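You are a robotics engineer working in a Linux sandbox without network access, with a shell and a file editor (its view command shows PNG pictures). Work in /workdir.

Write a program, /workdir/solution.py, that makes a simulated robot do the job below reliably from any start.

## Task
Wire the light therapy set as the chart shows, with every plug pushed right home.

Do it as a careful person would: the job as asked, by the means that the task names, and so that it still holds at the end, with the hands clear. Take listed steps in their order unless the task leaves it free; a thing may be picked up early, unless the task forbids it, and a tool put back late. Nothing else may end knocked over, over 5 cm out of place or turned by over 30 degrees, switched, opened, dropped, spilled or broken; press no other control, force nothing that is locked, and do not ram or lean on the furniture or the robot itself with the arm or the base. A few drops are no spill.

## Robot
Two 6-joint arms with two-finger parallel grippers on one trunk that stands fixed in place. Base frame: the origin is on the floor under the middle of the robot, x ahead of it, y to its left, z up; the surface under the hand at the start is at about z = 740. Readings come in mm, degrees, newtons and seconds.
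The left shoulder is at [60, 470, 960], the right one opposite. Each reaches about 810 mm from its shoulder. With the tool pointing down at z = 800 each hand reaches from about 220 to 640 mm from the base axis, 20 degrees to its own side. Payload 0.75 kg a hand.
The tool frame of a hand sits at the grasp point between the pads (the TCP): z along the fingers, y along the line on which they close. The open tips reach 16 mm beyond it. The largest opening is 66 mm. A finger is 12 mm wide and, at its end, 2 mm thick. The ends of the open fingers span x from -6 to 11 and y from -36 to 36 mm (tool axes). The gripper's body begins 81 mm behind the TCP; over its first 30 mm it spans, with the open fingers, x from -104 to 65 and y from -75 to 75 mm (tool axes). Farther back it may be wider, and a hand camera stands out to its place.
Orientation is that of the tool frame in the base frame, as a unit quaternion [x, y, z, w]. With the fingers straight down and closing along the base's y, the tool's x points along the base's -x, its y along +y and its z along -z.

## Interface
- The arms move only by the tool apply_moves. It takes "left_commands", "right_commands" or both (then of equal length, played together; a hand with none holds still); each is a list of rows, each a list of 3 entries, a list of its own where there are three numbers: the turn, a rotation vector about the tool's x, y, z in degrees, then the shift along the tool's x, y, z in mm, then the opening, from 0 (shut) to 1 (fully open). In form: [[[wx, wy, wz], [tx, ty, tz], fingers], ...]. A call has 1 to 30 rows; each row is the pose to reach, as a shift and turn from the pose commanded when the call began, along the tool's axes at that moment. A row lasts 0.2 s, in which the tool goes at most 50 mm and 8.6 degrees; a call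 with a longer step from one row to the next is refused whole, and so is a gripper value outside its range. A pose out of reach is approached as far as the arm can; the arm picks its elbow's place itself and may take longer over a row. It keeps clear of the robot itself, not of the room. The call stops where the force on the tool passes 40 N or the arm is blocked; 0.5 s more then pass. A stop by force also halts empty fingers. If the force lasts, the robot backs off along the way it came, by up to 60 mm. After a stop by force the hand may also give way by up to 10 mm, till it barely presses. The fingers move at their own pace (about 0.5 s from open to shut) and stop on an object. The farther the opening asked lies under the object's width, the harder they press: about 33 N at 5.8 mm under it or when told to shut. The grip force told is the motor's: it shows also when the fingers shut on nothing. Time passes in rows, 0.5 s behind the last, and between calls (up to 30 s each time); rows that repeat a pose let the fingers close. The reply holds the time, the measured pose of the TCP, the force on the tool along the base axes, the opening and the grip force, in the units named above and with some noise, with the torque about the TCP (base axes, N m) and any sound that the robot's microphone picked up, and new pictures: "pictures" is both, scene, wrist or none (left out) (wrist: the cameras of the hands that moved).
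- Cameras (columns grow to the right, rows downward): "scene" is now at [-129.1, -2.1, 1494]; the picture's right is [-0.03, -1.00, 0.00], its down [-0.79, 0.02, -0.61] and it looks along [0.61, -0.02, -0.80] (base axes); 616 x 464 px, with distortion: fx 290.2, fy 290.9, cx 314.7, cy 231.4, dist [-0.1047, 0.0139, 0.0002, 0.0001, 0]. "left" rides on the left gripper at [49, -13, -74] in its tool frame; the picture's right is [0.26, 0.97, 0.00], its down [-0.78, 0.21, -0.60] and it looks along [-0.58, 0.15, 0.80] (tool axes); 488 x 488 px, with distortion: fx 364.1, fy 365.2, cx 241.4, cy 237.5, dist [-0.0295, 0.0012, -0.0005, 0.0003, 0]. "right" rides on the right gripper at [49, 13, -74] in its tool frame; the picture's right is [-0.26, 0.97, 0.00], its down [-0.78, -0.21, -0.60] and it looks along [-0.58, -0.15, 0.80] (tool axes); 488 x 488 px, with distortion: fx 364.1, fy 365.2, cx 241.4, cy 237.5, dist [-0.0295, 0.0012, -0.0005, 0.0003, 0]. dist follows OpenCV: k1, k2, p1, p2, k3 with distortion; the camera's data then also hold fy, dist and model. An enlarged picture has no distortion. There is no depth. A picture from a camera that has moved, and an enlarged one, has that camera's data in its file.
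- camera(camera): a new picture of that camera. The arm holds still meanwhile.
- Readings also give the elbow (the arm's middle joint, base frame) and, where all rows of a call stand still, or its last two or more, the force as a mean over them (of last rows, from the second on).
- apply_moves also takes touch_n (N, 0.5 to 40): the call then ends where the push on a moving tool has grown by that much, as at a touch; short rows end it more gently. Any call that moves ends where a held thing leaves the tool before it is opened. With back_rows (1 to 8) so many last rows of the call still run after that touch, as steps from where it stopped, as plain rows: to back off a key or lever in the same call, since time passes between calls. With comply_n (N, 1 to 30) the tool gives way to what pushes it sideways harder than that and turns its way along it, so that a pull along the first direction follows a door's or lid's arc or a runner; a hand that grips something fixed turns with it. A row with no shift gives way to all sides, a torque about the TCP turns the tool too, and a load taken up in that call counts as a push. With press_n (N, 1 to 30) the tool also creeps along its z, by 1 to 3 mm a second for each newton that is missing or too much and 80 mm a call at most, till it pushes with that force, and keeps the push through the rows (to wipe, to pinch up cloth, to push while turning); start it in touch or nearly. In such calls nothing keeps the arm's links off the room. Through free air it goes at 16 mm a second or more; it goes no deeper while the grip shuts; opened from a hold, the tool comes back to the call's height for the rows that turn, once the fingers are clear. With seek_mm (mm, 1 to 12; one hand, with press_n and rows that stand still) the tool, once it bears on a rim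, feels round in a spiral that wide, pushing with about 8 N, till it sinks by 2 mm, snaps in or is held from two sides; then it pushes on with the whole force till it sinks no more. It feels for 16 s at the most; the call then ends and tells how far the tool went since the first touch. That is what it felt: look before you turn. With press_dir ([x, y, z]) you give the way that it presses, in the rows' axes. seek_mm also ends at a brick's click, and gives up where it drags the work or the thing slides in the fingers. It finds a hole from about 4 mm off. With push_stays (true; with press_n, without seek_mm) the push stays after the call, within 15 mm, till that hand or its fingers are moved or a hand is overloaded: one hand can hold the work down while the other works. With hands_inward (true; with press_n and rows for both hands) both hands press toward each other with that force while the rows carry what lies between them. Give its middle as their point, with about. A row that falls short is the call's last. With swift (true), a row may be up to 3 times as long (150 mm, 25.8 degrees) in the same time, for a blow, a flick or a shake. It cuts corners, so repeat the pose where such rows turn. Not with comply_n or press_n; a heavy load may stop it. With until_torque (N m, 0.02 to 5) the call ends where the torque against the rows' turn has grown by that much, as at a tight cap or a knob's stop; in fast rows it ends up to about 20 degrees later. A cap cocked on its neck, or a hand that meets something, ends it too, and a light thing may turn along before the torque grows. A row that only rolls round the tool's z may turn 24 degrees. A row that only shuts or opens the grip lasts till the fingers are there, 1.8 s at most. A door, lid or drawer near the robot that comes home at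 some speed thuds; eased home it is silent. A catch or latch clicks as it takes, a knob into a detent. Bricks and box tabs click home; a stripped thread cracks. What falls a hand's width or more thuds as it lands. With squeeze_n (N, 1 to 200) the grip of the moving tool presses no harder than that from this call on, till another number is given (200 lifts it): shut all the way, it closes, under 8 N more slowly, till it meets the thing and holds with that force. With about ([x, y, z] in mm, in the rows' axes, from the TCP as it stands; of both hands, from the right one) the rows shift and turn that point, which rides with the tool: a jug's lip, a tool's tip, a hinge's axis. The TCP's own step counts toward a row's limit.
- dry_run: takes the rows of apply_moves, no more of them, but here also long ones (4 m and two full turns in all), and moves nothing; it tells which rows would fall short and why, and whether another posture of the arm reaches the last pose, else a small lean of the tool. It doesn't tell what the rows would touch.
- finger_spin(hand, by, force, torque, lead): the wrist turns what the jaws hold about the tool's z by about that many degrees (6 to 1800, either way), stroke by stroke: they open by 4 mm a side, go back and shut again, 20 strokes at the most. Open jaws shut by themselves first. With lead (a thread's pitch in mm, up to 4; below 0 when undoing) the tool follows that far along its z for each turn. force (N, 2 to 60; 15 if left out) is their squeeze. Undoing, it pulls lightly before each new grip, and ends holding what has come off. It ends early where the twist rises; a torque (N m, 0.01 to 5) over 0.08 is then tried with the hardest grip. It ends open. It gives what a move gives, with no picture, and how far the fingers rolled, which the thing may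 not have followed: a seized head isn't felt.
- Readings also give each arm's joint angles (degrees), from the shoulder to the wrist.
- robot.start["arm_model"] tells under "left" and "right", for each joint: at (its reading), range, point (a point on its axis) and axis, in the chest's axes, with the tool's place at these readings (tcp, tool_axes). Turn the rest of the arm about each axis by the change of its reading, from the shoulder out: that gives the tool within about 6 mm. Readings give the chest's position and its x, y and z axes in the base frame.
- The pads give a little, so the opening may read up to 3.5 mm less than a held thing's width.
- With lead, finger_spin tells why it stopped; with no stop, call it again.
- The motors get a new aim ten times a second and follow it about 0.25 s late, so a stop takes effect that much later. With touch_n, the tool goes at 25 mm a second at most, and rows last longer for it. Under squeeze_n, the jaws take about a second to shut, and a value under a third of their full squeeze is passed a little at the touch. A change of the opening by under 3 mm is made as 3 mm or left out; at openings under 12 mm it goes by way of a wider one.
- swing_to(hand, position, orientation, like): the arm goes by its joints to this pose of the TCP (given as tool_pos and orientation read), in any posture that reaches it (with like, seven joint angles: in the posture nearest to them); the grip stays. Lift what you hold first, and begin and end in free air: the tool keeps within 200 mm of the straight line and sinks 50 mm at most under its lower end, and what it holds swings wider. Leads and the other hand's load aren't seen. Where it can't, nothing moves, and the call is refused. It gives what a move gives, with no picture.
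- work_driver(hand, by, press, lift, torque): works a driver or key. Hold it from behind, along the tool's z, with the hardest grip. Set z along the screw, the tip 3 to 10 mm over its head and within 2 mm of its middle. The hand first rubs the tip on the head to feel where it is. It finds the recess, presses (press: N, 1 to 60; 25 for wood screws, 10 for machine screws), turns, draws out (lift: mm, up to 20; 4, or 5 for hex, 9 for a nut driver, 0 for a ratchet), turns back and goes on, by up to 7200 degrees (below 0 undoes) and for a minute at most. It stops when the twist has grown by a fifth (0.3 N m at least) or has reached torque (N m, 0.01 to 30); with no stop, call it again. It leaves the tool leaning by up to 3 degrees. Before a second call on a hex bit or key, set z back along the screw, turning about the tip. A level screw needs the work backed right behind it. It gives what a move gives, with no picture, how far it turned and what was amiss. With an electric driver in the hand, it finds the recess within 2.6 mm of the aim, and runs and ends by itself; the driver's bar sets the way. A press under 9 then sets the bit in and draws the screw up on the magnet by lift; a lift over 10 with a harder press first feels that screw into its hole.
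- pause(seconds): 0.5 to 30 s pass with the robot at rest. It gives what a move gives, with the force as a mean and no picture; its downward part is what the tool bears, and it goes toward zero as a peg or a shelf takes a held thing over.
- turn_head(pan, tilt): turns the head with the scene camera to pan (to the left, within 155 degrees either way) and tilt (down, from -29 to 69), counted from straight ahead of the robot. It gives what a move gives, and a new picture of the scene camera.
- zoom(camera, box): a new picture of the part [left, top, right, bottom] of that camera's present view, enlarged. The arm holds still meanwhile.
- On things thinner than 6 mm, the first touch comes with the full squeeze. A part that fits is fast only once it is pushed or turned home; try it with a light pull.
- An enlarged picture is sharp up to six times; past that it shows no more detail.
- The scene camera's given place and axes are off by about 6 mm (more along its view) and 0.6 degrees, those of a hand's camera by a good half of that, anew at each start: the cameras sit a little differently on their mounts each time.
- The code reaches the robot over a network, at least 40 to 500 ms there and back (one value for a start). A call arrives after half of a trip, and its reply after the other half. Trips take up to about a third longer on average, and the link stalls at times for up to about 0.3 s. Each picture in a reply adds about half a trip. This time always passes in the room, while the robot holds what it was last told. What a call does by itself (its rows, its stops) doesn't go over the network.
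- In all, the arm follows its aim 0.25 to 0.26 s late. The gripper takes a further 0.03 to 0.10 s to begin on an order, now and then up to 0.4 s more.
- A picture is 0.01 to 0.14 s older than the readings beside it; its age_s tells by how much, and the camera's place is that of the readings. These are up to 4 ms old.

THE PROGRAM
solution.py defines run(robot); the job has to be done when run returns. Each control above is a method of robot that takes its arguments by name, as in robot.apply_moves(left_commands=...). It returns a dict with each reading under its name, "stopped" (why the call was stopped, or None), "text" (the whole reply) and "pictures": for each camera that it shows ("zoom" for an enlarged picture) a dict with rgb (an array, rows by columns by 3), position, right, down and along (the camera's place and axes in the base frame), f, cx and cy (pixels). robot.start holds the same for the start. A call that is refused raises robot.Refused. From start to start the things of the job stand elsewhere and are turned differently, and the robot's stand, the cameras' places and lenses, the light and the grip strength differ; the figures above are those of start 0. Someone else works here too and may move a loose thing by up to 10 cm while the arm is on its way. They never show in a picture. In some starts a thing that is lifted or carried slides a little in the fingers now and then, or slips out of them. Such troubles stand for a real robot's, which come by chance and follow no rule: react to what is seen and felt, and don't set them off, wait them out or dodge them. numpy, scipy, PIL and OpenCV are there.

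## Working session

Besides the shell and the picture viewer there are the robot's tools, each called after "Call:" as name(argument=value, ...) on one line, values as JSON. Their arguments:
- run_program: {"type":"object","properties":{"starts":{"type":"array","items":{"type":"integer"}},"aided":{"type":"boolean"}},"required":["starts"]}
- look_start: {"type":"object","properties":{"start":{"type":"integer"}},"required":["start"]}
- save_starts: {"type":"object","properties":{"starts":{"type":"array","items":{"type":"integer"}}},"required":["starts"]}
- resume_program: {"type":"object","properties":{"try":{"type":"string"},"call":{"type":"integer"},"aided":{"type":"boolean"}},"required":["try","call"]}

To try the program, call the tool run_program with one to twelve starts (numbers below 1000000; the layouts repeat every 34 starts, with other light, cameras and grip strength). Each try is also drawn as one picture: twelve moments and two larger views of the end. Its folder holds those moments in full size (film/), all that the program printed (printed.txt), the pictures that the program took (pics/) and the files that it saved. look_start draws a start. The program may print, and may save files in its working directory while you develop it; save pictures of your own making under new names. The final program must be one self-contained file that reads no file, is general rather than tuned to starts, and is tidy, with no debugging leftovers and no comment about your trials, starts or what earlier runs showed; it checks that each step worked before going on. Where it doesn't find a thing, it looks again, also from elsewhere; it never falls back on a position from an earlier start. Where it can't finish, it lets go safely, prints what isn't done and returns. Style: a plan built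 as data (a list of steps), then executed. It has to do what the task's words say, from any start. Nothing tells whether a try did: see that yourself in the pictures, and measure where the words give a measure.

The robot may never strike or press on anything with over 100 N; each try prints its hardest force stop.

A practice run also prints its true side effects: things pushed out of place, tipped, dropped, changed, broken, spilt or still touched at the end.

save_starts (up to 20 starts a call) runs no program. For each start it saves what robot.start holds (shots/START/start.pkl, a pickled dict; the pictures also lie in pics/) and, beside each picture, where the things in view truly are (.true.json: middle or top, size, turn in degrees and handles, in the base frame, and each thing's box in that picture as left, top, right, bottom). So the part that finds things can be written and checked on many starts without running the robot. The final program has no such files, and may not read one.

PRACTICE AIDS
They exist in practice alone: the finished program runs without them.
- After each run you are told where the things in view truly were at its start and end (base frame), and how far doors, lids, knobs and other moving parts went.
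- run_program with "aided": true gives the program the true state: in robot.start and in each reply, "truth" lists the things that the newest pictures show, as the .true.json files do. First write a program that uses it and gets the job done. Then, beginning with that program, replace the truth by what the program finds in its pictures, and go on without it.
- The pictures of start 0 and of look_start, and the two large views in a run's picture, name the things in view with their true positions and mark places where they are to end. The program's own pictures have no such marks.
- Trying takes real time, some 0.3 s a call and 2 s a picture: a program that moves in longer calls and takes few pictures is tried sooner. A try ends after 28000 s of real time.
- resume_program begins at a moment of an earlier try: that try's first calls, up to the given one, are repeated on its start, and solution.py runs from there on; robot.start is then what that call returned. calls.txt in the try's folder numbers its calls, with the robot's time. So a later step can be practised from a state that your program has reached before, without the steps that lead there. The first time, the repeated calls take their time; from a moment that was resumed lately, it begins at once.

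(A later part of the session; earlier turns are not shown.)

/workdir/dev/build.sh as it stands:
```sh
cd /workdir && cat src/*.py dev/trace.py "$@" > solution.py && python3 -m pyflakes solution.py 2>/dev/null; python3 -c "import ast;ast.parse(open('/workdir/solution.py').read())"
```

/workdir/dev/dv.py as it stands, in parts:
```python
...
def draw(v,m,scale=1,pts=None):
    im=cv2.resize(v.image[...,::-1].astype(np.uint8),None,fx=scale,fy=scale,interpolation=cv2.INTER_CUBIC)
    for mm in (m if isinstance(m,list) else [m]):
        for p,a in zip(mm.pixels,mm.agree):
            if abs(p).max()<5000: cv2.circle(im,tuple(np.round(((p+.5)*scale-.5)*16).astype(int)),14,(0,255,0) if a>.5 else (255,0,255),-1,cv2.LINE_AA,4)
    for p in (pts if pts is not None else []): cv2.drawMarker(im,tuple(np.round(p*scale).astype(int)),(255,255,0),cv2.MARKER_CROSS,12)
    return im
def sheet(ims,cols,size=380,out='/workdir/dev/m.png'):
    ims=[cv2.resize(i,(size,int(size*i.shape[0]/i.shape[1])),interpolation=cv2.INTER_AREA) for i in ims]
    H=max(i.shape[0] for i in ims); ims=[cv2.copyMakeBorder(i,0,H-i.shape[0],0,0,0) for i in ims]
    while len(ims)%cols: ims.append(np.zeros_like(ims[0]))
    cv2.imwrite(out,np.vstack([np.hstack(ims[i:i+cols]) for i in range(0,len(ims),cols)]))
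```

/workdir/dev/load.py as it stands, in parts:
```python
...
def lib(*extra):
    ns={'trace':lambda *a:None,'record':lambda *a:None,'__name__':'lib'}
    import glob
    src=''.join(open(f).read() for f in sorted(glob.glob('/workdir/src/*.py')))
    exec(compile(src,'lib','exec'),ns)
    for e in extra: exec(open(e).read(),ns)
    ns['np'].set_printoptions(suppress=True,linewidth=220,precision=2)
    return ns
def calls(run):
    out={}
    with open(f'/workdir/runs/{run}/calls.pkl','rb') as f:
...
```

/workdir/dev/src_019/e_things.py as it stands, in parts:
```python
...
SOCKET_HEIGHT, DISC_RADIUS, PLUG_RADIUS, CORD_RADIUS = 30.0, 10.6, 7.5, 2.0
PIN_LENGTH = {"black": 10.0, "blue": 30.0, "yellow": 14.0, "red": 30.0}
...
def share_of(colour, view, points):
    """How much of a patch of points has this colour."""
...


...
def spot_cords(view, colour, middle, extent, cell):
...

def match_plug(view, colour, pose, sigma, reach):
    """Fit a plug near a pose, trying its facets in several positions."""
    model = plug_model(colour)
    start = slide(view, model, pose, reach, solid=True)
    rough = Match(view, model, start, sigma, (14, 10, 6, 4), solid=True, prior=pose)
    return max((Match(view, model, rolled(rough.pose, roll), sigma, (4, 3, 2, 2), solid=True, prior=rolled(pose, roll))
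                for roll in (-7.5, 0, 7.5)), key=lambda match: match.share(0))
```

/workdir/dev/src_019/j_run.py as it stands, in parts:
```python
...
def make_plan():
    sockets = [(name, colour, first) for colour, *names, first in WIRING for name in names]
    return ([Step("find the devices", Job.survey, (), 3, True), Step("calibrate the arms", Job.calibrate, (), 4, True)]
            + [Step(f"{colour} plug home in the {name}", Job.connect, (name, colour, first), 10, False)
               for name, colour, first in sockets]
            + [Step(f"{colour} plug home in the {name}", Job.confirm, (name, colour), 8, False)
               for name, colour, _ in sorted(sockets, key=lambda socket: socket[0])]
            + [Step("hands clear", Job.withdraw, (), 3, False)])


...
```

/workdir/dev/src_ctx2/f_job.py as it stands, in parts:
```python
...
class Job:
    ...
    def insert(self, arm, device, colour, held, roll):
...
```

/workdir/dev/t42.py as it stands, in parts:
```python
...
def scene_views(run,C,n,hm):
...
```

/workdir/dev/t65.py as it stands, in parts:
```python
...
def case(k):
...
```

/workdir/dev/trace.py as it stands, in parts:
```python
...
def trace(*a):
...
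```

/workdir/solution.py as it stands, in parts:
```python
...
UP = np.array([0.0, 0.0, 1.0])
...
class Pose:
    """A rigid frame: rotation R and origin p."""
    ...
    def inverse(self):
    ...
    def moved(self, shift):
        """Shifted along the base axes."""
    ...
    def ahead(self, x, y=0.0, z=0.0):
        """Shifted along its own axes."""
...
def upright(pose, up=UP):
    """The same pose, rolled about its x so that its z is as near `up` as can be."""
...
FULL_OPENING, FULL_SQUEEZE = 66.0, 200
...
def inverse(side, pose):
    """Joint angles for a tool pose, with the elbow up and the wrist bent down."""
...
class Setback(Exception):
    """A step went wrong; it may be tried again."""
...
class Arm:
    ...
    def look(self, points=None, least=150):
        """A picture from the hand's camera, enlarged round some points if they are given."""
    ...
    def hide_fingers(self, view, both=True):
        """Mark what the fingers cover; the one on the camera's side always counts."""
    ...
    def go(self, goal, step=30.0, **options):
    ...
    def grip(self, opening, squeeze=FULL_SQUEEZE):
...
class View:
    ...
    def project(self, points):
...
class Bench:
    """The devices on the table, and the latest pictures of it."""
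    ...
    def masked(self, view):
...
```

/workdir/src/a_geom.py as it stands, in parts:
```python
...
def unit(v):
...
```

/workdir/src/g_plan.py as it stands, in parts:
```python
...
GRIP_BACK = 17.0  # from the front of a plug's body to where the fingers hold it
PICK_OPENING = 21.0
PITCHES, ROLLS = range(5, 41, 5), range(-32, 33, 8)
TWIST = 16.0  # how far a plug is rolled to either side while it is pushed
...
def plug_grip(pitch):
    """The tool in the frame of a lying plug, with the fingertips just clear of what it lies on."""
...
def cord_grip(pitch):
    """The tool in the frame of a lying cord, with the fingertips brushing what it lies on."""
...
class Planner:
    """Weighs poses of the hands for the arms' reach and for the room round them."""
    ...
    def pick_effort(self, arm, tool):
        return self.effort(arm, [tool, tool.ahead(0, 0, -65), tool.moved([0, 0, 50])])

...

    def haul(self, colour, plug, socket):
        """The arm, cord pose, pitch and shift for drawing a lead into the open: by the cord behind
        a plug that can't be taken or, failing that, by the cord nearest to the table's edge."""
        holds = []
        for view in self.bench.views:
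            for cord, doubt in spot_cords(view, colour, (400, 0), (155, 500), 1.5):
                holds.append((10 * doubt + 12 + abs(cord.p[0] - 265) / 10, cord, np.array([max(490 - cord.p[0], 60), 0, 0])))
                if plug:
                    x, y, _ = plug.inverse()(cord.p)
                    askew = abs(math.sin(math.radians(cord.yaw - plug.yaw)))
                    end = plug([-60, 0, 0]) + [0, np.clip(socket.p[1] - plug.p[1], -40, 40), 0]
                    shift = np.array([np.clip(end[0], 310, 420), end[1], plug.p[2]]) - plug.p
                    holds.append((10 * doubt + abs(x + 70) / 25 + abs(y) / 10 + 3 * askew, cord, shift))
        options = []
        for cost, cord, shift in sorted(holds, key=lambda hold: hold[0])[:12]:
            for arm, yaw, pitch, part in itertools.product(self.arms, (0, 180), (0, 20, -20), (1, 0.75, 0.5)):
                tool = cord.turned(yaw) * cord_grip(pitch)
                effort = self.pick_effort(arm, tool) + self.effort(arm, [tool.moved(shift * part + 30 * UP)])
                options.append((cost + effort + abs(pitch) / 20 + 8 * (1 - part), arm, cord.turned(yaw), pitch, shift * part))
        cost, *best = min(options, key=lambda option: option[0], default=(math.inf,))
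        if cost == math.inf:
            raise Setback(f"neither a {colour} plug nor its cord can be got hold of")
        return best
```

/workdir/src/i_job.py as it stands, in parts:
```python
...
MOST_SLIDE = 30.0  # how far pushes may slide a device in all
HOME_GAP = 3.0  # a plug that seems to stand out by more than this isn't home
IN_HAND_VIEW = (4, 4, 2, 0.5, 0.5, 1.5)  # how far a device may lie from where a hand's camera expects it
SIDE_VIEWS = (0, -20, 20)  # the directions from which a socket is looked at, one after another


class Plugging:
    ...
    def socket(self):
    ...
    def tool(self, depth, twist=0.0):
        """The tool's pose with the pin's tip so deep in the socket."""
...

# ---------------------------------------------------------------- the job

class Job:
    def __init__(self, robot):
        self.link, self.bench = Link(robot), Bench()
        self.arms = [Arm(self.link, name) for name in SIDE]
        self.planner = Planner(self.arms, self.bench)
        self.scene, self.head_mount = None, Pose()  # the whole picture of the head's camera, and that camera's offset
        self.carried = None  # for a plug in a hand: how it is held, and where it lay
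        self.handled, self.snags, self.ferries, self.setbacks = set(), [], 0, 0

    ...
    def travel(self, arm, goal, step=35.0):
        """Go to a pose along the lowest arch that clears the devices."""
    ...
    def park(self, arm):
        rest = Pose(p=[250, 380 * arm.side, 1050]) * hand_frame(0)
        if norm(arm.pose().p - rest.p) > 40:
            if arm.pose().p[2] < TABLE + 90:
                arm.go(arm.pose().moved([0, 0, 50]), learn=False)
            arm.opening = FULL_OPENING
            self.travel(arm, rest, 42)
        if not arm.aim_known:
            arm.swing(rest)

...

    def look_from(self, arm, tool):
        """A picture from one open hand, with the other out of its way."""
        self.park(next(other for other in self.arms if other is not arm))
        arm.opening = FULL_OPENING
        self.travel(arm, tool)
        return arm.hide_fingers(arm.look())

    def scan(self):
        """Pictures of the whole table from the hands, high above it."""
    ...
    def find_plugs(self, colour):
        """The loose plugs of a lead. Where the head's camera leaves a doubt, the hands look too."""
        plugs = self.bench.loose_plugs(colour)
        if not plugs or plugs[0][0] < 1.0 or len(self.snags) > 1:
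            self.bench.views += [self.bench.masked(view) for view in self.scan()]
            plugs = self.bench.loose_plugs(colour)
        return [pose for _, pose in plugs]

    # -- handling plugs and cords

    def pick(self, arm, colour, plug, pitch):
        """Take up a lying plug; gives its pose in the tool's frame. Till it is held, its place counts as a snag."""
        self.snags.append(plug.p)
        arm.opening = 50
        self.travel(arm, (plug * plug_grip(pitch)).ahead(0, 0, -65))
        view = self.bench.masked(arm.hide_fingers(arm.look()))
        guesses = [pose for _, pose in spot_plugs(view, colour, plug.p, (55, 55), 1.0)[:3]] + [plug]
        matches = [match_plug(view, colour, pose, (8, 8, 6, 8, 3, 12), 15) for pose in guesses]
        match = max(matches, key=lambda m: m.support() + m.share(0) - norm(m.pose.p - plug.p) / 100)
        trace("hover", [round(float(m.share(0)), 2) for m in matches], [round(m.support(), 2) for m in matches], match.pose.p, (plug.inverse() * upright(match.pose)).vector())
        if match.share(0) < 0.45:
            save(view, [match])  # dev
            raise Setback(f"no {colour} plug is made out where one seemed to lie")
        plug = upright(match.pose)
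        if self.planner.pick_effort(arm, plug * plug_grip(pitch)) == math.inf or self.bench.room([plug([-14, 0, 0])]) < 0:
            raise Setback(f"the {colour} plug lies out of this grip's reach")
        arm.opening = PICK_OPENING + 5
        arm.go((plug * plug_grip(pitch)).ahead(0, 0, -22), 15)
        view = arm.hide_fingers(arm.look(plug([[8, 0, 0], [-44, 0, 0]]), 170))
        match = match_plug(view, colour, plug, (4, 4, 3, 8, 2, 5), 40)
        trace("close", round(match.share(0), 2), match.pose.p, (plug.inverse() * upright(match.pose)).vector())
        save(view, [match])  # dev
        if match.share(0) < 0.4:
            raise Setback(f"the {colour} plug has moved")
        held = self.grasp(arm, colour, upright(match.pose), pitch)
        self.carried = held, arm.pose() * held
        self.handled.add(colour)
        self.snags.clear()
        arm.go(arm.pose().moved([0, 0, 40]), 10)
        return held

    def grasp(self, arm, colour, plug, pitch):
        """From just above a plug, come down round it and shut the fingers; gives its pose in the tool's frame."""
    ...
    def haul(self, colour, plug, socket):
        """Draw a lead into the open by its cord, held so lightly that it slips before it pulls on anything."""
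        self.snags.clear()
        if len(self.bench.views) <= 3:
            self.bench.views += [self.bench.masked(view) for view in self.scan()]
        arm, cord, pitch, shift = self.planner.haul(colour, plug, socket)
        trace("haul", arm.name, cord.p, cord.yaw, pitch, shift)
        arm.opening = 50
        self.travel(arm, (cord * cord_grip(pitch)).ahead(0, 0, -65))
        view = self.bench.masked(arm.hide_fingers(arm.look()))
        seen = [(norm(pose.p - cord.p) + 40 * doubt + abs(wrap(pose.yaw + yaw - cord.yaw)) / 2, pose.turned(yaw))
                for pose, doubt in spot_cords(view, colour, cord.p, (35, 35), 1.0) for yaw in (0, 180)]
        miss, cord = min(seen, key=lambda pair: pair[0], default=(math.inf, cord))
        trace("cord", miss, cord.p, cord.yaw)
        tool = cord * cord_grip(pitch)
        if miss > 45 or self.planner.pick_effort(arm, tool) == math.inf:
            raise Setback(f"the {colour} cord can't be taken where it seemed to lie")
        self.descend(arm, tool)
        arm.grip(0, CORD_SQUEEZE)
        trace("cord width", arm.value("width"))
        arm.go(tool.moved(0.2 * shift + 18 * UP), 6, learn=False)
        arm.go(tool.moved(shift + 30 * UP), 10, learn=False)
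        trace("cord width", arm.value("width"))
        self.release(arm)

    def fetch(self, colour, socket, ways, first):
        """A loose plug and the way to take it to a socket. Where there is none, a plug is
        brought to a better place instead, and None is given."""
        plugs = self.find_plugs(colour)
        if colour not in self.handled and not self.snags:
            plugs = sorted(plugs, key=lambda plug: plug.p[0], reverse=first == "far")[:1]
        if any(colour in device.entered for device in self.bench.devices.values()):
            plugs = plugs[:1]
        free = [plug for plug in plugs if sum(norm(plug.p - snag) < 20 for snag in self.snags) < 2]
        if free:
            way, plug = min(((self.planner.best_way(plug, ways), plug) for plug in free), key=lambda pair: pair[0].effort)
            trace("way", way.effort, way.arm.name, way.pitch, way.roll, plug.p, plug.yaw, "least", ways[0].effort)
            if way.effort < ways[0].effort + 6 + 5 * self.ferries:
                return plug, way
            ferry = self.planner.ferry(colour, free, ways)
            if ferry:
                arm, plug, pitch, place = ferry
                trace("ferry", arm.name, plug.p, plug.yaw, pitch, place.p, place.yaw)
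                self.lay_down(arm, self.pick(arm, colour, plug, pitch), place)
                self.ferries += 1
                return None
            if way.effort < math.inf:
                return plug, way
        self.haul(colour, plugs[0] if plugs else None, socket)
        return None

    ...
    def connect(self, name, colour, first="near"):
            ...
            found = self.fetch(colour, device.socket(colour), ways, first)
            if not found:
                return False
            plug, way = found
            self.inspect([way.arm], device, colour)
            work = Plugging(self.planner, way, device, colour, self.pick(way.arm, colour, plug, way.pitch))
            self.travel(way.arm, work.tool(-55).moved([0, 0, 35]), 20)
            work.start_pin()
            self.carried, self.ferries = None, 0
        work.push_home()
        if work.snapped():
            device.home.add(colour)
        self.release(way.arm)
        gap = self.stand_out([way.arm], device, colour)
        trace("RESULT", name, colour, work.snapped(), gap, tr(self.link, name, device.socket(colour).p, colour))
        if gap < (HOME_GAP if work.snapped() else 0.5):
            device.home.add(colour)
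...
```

View /workdir/dev/m.png

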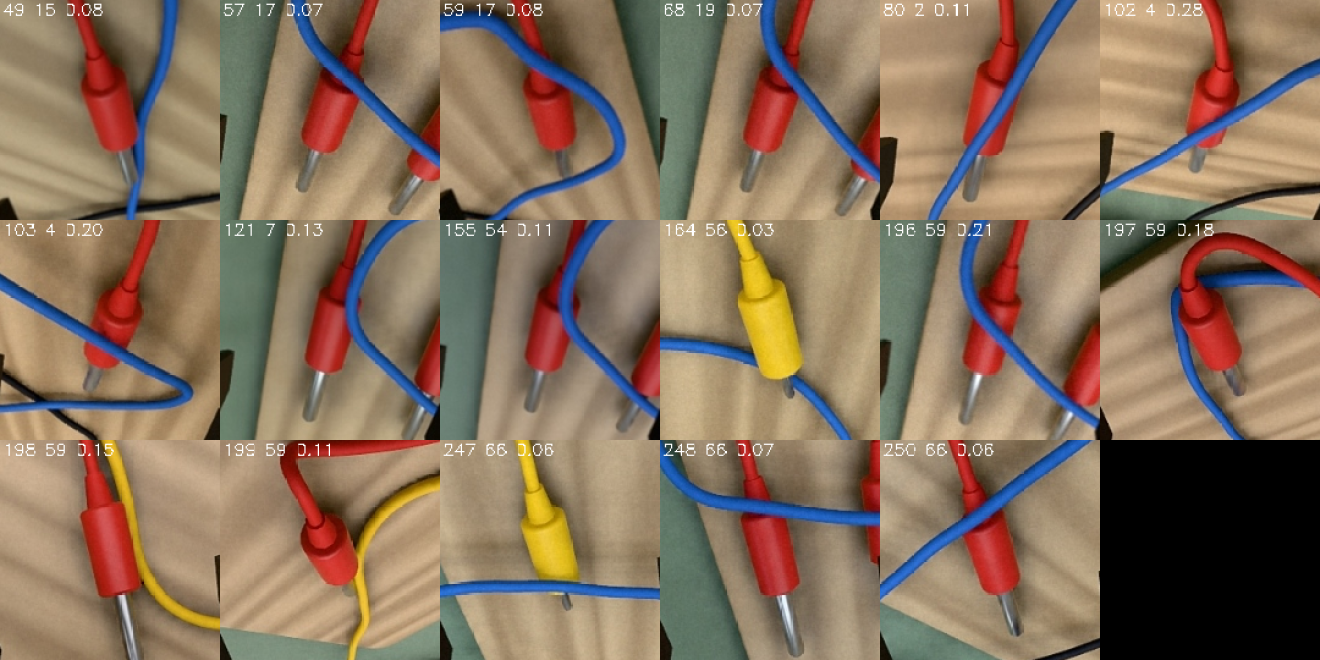

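```bash
cd /workdir && python3 - <<'E'
p='src/e_things.py'; s=open(p).read()
s=s.replace('''def match_plug(view''','''def cord_across(view, colour, plug):
    """The colour of another lead's cord that lies across a plug where the fingers would take it, or None."""
    top = plug([(x, y, PLUG_RADIUS + 1) for x in range(-27, -5) for y in (-3, 0, 3)])
    share, other = max((share_of(other, view, top), other) for other in PIN_LENGTH if other != colour)
    return other if share > 0.12 else None


def match_plug(view''')
open(p,'w').write(s)

p='src/g_plan.py'; s=open(p).read()
a=s.index('    def haul(self, colour, plug, socket):')
s=s[:a]+'''    def holds_to_draw(self, colour, plug, socket):
        """Holds (cost, cord pose, shift) for drawing a lead into the open: by the cord behind a
        plug that can't be taken or, failing that, by the cord nearest to the table's edge."""
        for view in self.bench.views:
            for cord, doubt in spot_cords(view, colour, (400, 0), (155, 500), 1.5):
                yield 10 * doubt + 12 + abs(cord.p[0] - 265) / 10, cord, np.array([max(490 - cord.p[0], 60), 0, 0])
                if plug:
                    x, y, _ = plug.inverse()(cord.p)
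                    askew = abs(math.sin(math.radians(cord.yaw - plug.yaw)))
                    end = plug([-60, 0, 0]) + [0, np.clip(socket.p[1] - plug.p[1], -40, 40), 0]
                    shift = np.array([np.clip(end[0], 310, 420), end[1], plug.p[2]]) - plug.p
                    yield 10 * doubt + abs(x + 70) / 25 + abs(y) / 10 + 3 * askew, cord, shift

    def holds_to_uncover(self, colour, plug, close_view):
        """Holds for lifting a cord off another lead's plug: beside the plug, to be laid down
        behind it and a little nearer to the devices, so that it slackens."""
        shift = (plug.R[:, 0] * -75 + [30, 0, 0]) * [1, 1, 0]
        for view in [close_view] + self.bench.views:
            for cord, doubt in spot_cords(view, colour, plug.p, (90, 90), 1.0):
                x, y, _ = plug.inverse()(cord.p)
                under_fingers = cord([(along, aside, 0) for along in range(-10, 11, 2) for aside in range(-14, 15, 2)])
                clutter = max(share_of(other, view, under_fingers) for other in PIN_LENGTH if other not in (colour, "black"))
                if clutter < 0.05 and abs(y) > 16:
                    yield 10 * doubt + 100 * clutter + math.hypot(x + 15, y) / 12, cord, shift

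    def haul(self, colour, holds):
        """The arm, cord pose, pitch and shift for the easiest of these holds."""
'''+s[s.index('        options = []\n'):]
s=s.replace('''f"neither a {colour} plug nor its cord can be got hold of"''','''f"the {colour} cord can't be got hold of"''')
open(p,'w').write(s)

p='src/i_job.py'; s=open(p).read()
s=s.replace('''    def look_from(self, arm, tool):''','''    def look_from(self, arm, tool, opening=FULL_OPENING):''')
s=s.replace('''        arm.opening = FULL_OPENING
        self.travel(arm, tool)
        return''','''        arm.opening = opening
        self.travel(arm, tool)
        return''')
s=s.replace('''    # -- handling plugs and cords
''','''    # -- handling plugs and cords

    def hover(self, arm, tool):
        """A picture from above a grip."""
        return self.bench.masked(self.look_from(arm, tool.ahead(0, 0, -HOVER), 50))
''')
s=s.replace('''        arm.opening = 50
        self.travel(arm, (plug * plug_grip(pitch)).ahead(0, 0, -65))
        view = self.bench.masked(arm.hide_fingers(arm.look()))
''','''        view = self.hover(arm, plug * plug_grip(pitch))
''')
s=s.replace('''        plug = upright(match.pose)
        if self.planner.pick_effort''','''        plug = upright(match.pose)
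        if other := cord_across(view, colour, plug):
            self.haul(other, self.planner.holds_to_uncover(other, plug, view))
            raise Setback(f"the {other} cord had to be lifted off the {colour} plug first")
        if self.planner.pick_effort''')
s=s.replace('''    def haul(self, colour, plug, socket):
        """Draw a lead into the open by its cord, held so lightly that it slips before it pulls on anything."""
        self.snags.clear()
        if len(self.bench.views) <= 3:
            self.bench.views += [self.bench.masked(view) for view in self.scan()]
        arm, cord, pitch, shift = self.planner.haul(colour, plug, socket)
''','''    def haul(self, colour, holds):
        """Shift a lead by its cord, held so lightly that it slips before it pulls on anything."""
        arm, cord, pitch, shift = self.planner.haul(colour, holds)
''')
s=s.replace('''        arm.opening = 50
        self.travel(arm, (cord * cord_grip(pitch)).ahead(0, 0, -65))
        view = self.bench.masked(arm.hide_fingers(arm.look()))
''','''        view = self.hover(arm, cord * cord_grip(pitch))
''')
s=s.replace('''        self.haul(colour, plugs[0] if plugs else None, socket)
''','''        self.snags.clear()
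        if len(self.bench.views) <= 3:
            self.bench.views += [self.bench.masked(view) for view in self.scan()]
        self.haul(colour, self.planner.holds_to_draw(colour, plugs[0] if plugs else None, socket))
''')
s=s.replace("if colour not in self.handled and not self.snags:","if colour not in self.handled and len(self.snags) < 2:")
open(p,'w').write(s)
p='src/g_plan.py'; s=open(p).read()
s=s.replace("tool.ahead(0, 0, -65), tool.moved","tool.ahead(0, 0, -HOVER), tool.moved").replace("PICK_OPENING = 21.0\n","PICK_OPENING, HOVER = 21.0, 65.0\n")
open(p,'w').write(s)
p='src/j_run.py'; s=open(p).read()
s=s.replace("(name, colour, first), 10, False)","(name, colour, first), 12, False)")
open(p,'w').write(s)
E
sh dev/build.sh; python3 dev/names.py solution.py | head -2
cd dev && cat > t66.py <<'E'
from t65 import *
ims=[]
for k,x in enumerate(H):
    v,plug,colour,run,n=case(k)
    other=cord_across(v,colour,plug)
    if other:
        C,A,S=cache[run]; st=S[x[8]]; bench=Bench()
        for nm,(p,e,h) in st['devices'].items(): d=bench.devices[nm]; d.pose,d.entered,d.home=Pose(*p),e,h
        _,bench.views=scene_views(run,C,n,Pose(*st['head'])); bench.views=[bench.masked(w) for w in bench.views]
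        P=Planner(list(A.values()),bench); holds=list(P.holds_to_uncover(other,plug,v))
        try: arm,cord,pitch,shift=P.haul(other,holds)
        except Setback as e: print(k,run,e); continue
        print(k,run,n,x[8],other,len(holds),arm.name,cord.p,round(cord.yaw),pitch,shift,plug.inverse()(cord.p))
        im=draw(v,[],1,[v.project(h[1].p) for h in holds]); a,b=v.project([cord.p,cord.p+shift]).astype(int); cv2.arrowedLine(im,tuple(a),tuple(b),(0,255,0),3); cv2.putText(im,f"{k} {run}",(2,20),0,.7,(255,255,255),2); ims.append(im)
sheet(ims,4,330)
E
python3 t66.py
```

```text
undefined set()
unused {'run'} set()
80 019_start2 403 379 blue 8 left [337.22 120.95 751.  ] -40 0 [-38.25  31.09   0.  ] [-59.23  18.48  -5.13]
102 019_start4 400 392 blue 33 left [330.37 176.05 751.  ] -40 0 [-44.26  10.54  -0.  ] [-32.8   22.34  -5.24]
103 019_start4 411 402 blue 33 left [320.   184.59 751.  ] -50 0 [ 14.53 -73.39  -0.  ] [ 3.54 24.46 -4.82]
196 023_start59 400 394 blue 8 left [373.66  88.77 751.  ] -20 0 [26.79 74.93  0.  ] [ 8.04 65.06 -3.22]
```

View /workdir/dev/m.png

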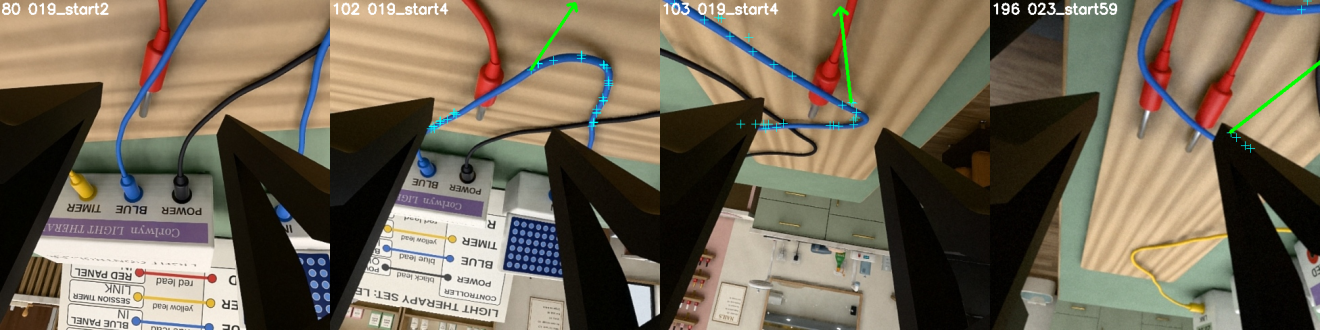

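```bash
cd /workdir && python3 - <<'E'
p='src/g_plan.py'; s=open(p).read()
a=s.index('    def holds_to_uncover'); b=s.index('    def haul(')
s=s[:a]+'''    def holds_to_uncover(self, colour, plug, close_view):
        """Holds for lifting a cord off another lead's plug: beside the plug, to be laid
        down sideways and toward the cord's own sockets, so that it slackens."""
        sockets = np.mean([device.socket(colour).p for device in self.bench.devices.values() if colour in device.sockets], axis=0)
        for view in [close_view] + self.bench.views:
            for cord, doubt in spot_cords(view, colour, plug.p, (90, 90), 1.0):
                x, y, _ = plug.inverse()(cord.p)
                under_fingers = cord([(along, aside, 0) for along in range(-10, 11, 2) for aside in range(-14, 15, 2)])
                clutter = max(share_of(other, view, under_fingers) for other in PIN_LENGTH if other not in (colour, "black"))
                inward, across = unit((sockets - cord.p) * [1, 1, 0]), cord.R[:, 1]
                if clutter < 0.05 and abs(y) > 16:
                    shift = math.copysign(65, across @ inward) * across + 25 * inward
                    yield 10 * doubt + 100 * clutter + math.hypot(x + 15, y) / 12, cord, shift

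'''+s[b:]
open(p,'w').write(s)
E
cd dev; python3 t66.py; cd ..; python3 dev/resume.py 023_start59 394 '[s for s in plan if s.action is Job.connect and s.arguments[1]=="red"]+plan[-1:]'
```

```text
80 019_start2 403 379 blue 8 left [337.22 120.95 751.  ] -40 0 [66.77 48.96  0.  ] [-59.23  18.48  -5.13]
102 019_start4 400 392 blue 33 left [330.37 176.05 751.  ] -40 0 [66.77 48.99  0.  ] [-32.8   22.34  -5.24]
103 019_start4 411 402 blue 33 left [320.   184.59 751.  ] -50 0 [74.73 40.    0.  ] [ 3.54 24.46 -4.82]
196 023_start59 400 394 blue 8 left [373.66  88.77 751.  ] -20 0 [44.73 71.99  0.  ] [ 8.04 65.06 -3.22]
```

Call:
resume_program(try="023_start59", call=394, aided=true)

```text
start 59: the program ran to its end; ended at 987 s after 136 calls; force stops 0; side effects: none; picture: runs/025_start59/film.png
truly, at the start (base frame, mm): red lead middle [323.0, 244.0, 752.0]; red plug middle [302.0, 100.0, 756.0], turned -76.0 degrees; red plug middle [344.0, 100.0, 756.0], turned -6.0 degrees; yellow lead middle [323.0, -144.0, 752.0]; yellow plug middle [302.0, -8.0, 756.0], turned -174.0 degrees; yellow plug middle [344.0, -8.0, 756.0], turned -167.0 degrees; black lead middle [407.0, 244.0, 752.0]; black plug middle [386.0, 110.0, 756.0], turned -31.0 degrees; black plug middle [428.0, 110.0, 756.0], turned -110.0 degrees; blue lead middle [407.0, -144.0, 752.0]; blue plug middle [386.0, 0.0, 756.0], turned -5.0 degrees; blue plug middle [428.0, 0.0, 756.0], turned -172.0 degrees; blue light panel middle [560.0, 270.0, 813.0], turned -63.0 degrees; lead board middle [365.0, 50.0, 744.0], turned -90.0 degrees; red light panel middle [571.0, -146.0, 813.0], turned -85.0 degrees; light controller middle [577.0, 60.0, 782.0], turned -76.0 degrees
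truly, at the end (base frame, mm): red lead middle [391.0, -100.0, 758.0]; red plug middle [524.0, -150.0, 770.0], turned 91.0 degrees; red plug middle [538.0, -31.0, 770.0], turned -77.0 degrees; yellow lead middle [417.0, -155.0, 758.0]; yellow plug middle [518.0, 18.0, 770.0], turned 104.0 degrees; yellow plug middle [521.0, -316.0, 770.0], turned 86.0 degrees; black lead middle [403.0, 251.0, 756.0]; black plug middle [493.0, 120.0, 769.0], turned -74.0 degrees; black plug middle [534.0, 393.0, 770.0], turned -71.0 degrees; blue lead middle [468.0, 67.0, 770.0]; blue plug middle [518.0, 249.0, 770.0], turned 117.0 degrees; blue plug middle [515.0, 71.0, 770.0], turned 106.0 degrees; blue light panel middle [560.0, 270.0, 813.0], turned -64.0 degrees; session timer middle [575.0, -320.0, 782.0], turned -94.0 degrees; power pack middle [596.0, 414.0, 771.0], turned -72.0 degrees
Not done: find the devices; calibrate the arms; black plug home in the power pack; black plug home in the controller; blue plug home in the blue panel; blue plug home in the controller; yellow plug home in the controller; yellow plug home in the timer
```

```bash
cd /workdir && sh dev/build.sh && python3 dev/summ.py 025 | cut -c1-400; grep "^haul\|^cord\|^ferry\|^way\|^down" runs/025_start59/trace.txt | cut -c1-120 | head -20; python3 - <<'E'
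import sys; sys.path.insert(0,'/workdir/dev')
from tops import *
run='025_start59'; C=calls(run)
st=[int(l.split()[-2]) for l in open(f'/workdir/runs/{run}/trace.txt') if l.startswith('STEP conn')]
sheet([top(run,C,n,y=(-260,300)) for n in st],3,430)
E
```

```text
025_start59 983.1 133 f HAUL [0:the blue cord had to be lifted off the red plug fi] f red>r red>c | Not done: find the devices; calibrate the arms; black plug home in the power pack; black p
way inf right 30 -8 [307.11  98.26 756.5 ] -88.04 least 1.11
ferry left [307.11  98.26 756.5 ] -88.04 10 [330.    0.  756.5] 0.0
haul left [371.66  89.77 751.  ] -20.0 0 [44.84 71.75  0.  ]
cord 14.49 [357.21  90.8  751.  ] -20.0
down -9.16 [ 4.36 -2.66  7.76] [-3.3, 7.0, 11.1]
down -7.76 [ 4.6  -2.95  7.58] [3.7, -2.1, 11.1]
down -7.58 [ 4.4  -3.05  7.48] [3.3, -1.6, 11.4]
cord width 3.0
cord width 3.0
way inf right 30 -8 [306.7   99.04 756.5 ] -89.38 least 1.11
ferry left [306.7   99.04 756.5 ] -89.38 10 [330.    0.  756.5] 0.0
down -9.21 [ 1.58 -0.02  2.49] [-0.9, 3.2, 5.8]
down -2.44 [ 1.48 -0.02  2.28] [-3.0, 5.3, 4.1]
down -2.24 [ 1.48 -0.02  2.28] [-1.9, 5.4, 3.8]
way 1.46 right 30 -8 [337.07 -12.25 756.5 ] -26.94 least 1.11
down -9.5 [0.71 1.53 1.05] [-6.0, -10.9, 2.6]
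way 5.33 right 40 0 [358.32 153.84 756.5 ] 41.36 least 3.92
down -9.2 [-0.76  0.4   0.82] [-6.1, -14.7, 4.2]
```

View /workdir/dev/m.png

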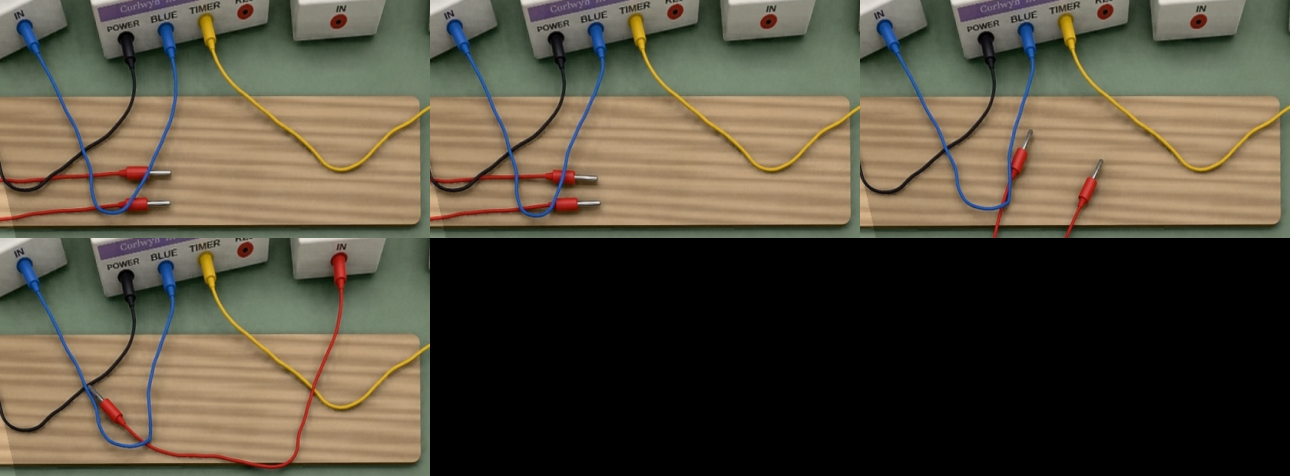

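```bash
cd /workdir && python3 - <<'E'
p='src/i_job.py'; s=open(p).read()
s=s.replace("if colour not in self.handled and len(self.snags) < 2:","if colour not in self.handled and not self.snags:")
s=s.replace('''        if other := cord_across(view, colour, plug):
''','''        if self.lifts < MOST_LIFTS and (other := cord_across(view, colour, plug)):
            self.lifts += 1
            self.snags.pop()
''')
s=s.replace("self.handled, self.snags, self.ferries, self.setbacks = set(), [], 0, 0","""self.handled, self.snags, self.setbacks = set(), [], 0
        self.ferries = self.lifts = 0  # how often, for the plug in work, it was laid down and a cord was lifted off it""")
s=s.replace("self.carried, self.ferries = None, 0","self.carried, self.ferries, self.lifts = None, 0, 0")
s=s.replace('''        miss, cord = min(seen, key=lambda pair: pair[0], default=(math.inf, cord))
        trace("cord", miss, cord.p, cord.yaw)
        tool = cord * cord_grip(pitch)
''','''        miss, nearest = min(seen, key=lambda pair: pair[0], default=(math.inf, cord))
        tool = nearest.ahead(np.clip(nearest.inverse()(cord.p)[0], -15, 15)) * cord_grip(pitch)
        trace("cord", miss, tool.p, nearest.yaw)
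''')
s=s.replace('''        arm.go(tool.moved(0.2 * shift + 18 * UP), 6, learn=False)
        arm.go(tool.moved(shift + 30 * UP), 10, learn=False)
''','''        for part, height in ((0.2, 18), (0.9, 30), (1, 18)):
            arm.go(tool.moved(part * shift + height * UP), 8, learn=False)
''')
s=s.replace('''IN_HAND_VIEW = (4, 4, 2, 0.5, 0.5, 1.5)  # how far a device may lie from where a hand's camera expects it
SIDE_VIEWS = (0, -20, 20)  # the directions from which a socket is looked at, one after another
''','').replace('''HOME_GAP = 3.0  # a plug that seems to stand out by more than this isn't home
''','')
s=s.replace('''# ---------------------------------------------------------------- the job

''','''# ---------------------------------------------------------------- the job

HOME_GAP = 3.0  # a plug that seems to stand out by more than this isn't home
IN_HAND_VIEW = (4, 4, 2, 0.5, 0.5, 1.5)  # how far a device may lie from where a hand's camera expects it
SIDE_VIEWS = (0, -20, 20)  # the directions from which a socket is looked at, one after another
MOST_LIFTS = 3


''')
open(p,'w').write(s)
E
sh dev/build.sh; python3 dev/names.py solution.py | head -2; sed -n '/    def haul/,/    def fetch/p' src/i_job.py
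cat > dev/final.py <<'E'
"""python3 dev/final.py [out] : the stripped single file"""
import glob,re,sys
L=''.join(open(f).read() for f in sorted(glob.glob('/workdir/src/*.py'))).split('\n')
L=[l for l in L if not l.rstrip().endswith('# dev') and not re.match(r'\s*(trace|record|save|dump)\(',l)]
s='\n'.join(L)
s=re.sub(r'\n\n\n+(    )',r'\n\n\1',s)
s=re.sub(r'([^\n])\n+(# -{20})',r'\1\n\n\n\2',s)
s=open('/workdir/dev/head.txt').read()+s.rstrip()+'\n'
compile(s,'solution','exec'); open(sys.argv[1] if len(sys.argv)>1 else '/workdir/solution.py','w').write(s)
E
cat > dev/head.txt <<'E'
"""Wires the light therapy set: four leads, eight plugs, each pushed right home.

The devices and plugs are found by fitting their outlines to the pictures. The arms are first calibrated
on the devices; then each plug is picked up, lined up with its socket by the hand's camera, twisted home
under a light push and looked at. Lengths are in mm, angles in degrees and forces in newtons.
"""
E
python3 dev/final.py /tmp/final.py && python3 dev/names.py /tmp/final.py | head -2; wc -l /tmp/final.py; awk 'length>135' /tmp/final.py | wc -l
```

```text
undefined set()
unused {'run'} set()
    def haul(self, colour, holds):
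        """Shift a lead by its cord, held so lightly that it slips before it pulls on anything."""
        arm, cord, pitch, shift = self.planner.haul(colour, holds)
        trace("haul", arm.name, cord.p, cord.yaw, pitch, shift)
        view = self.hover(arm, cord * cord_grip(pitch))
        seen = [(norm(pose.p - cord.p) + 40 * doubt + abs(wrap(pose.yaw + yaw - cord.yaw)) / 2, pose.turned(yaw))
                for pose, doubt in spot_cords(view, colour, cord.p, (35, 35), 1.0) for yaw in (0, 180)]
        miss, nearest = min(seen, key=lambda pair: pair[0], default=(math.inf, cord))
        tool = nearest.ahead(np.clip(nearest.inverse()(cord.p)[0], -15, 15)) * cord_grip(pitch)
        trace("cord", miss, tool.p, nearest.yaw)
        if miss > 45 or self.planner.pick_effort(arm, tool) == math.inf:
            raise Setback(f"the {colour} cord can't be taken where it seemed to lie")
        self.descend(arm, tool)
        arm.grip(0, CORD_SQUEEZE)
        trace("cord width", arm.value("width"))
        for part, height in ((0.2, 18), (0.9, 30), (1, 18)):
            arm.go(tool.moved(part * shift + height * UP), 8, learn=False)
        trace("cord width", arm.value("width"))
        self.release(arm)

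    def fetch(self, colour, socket, ways, first):
undefined set()
unused {'run'} set()
1434 /tmp/final.py
0
```

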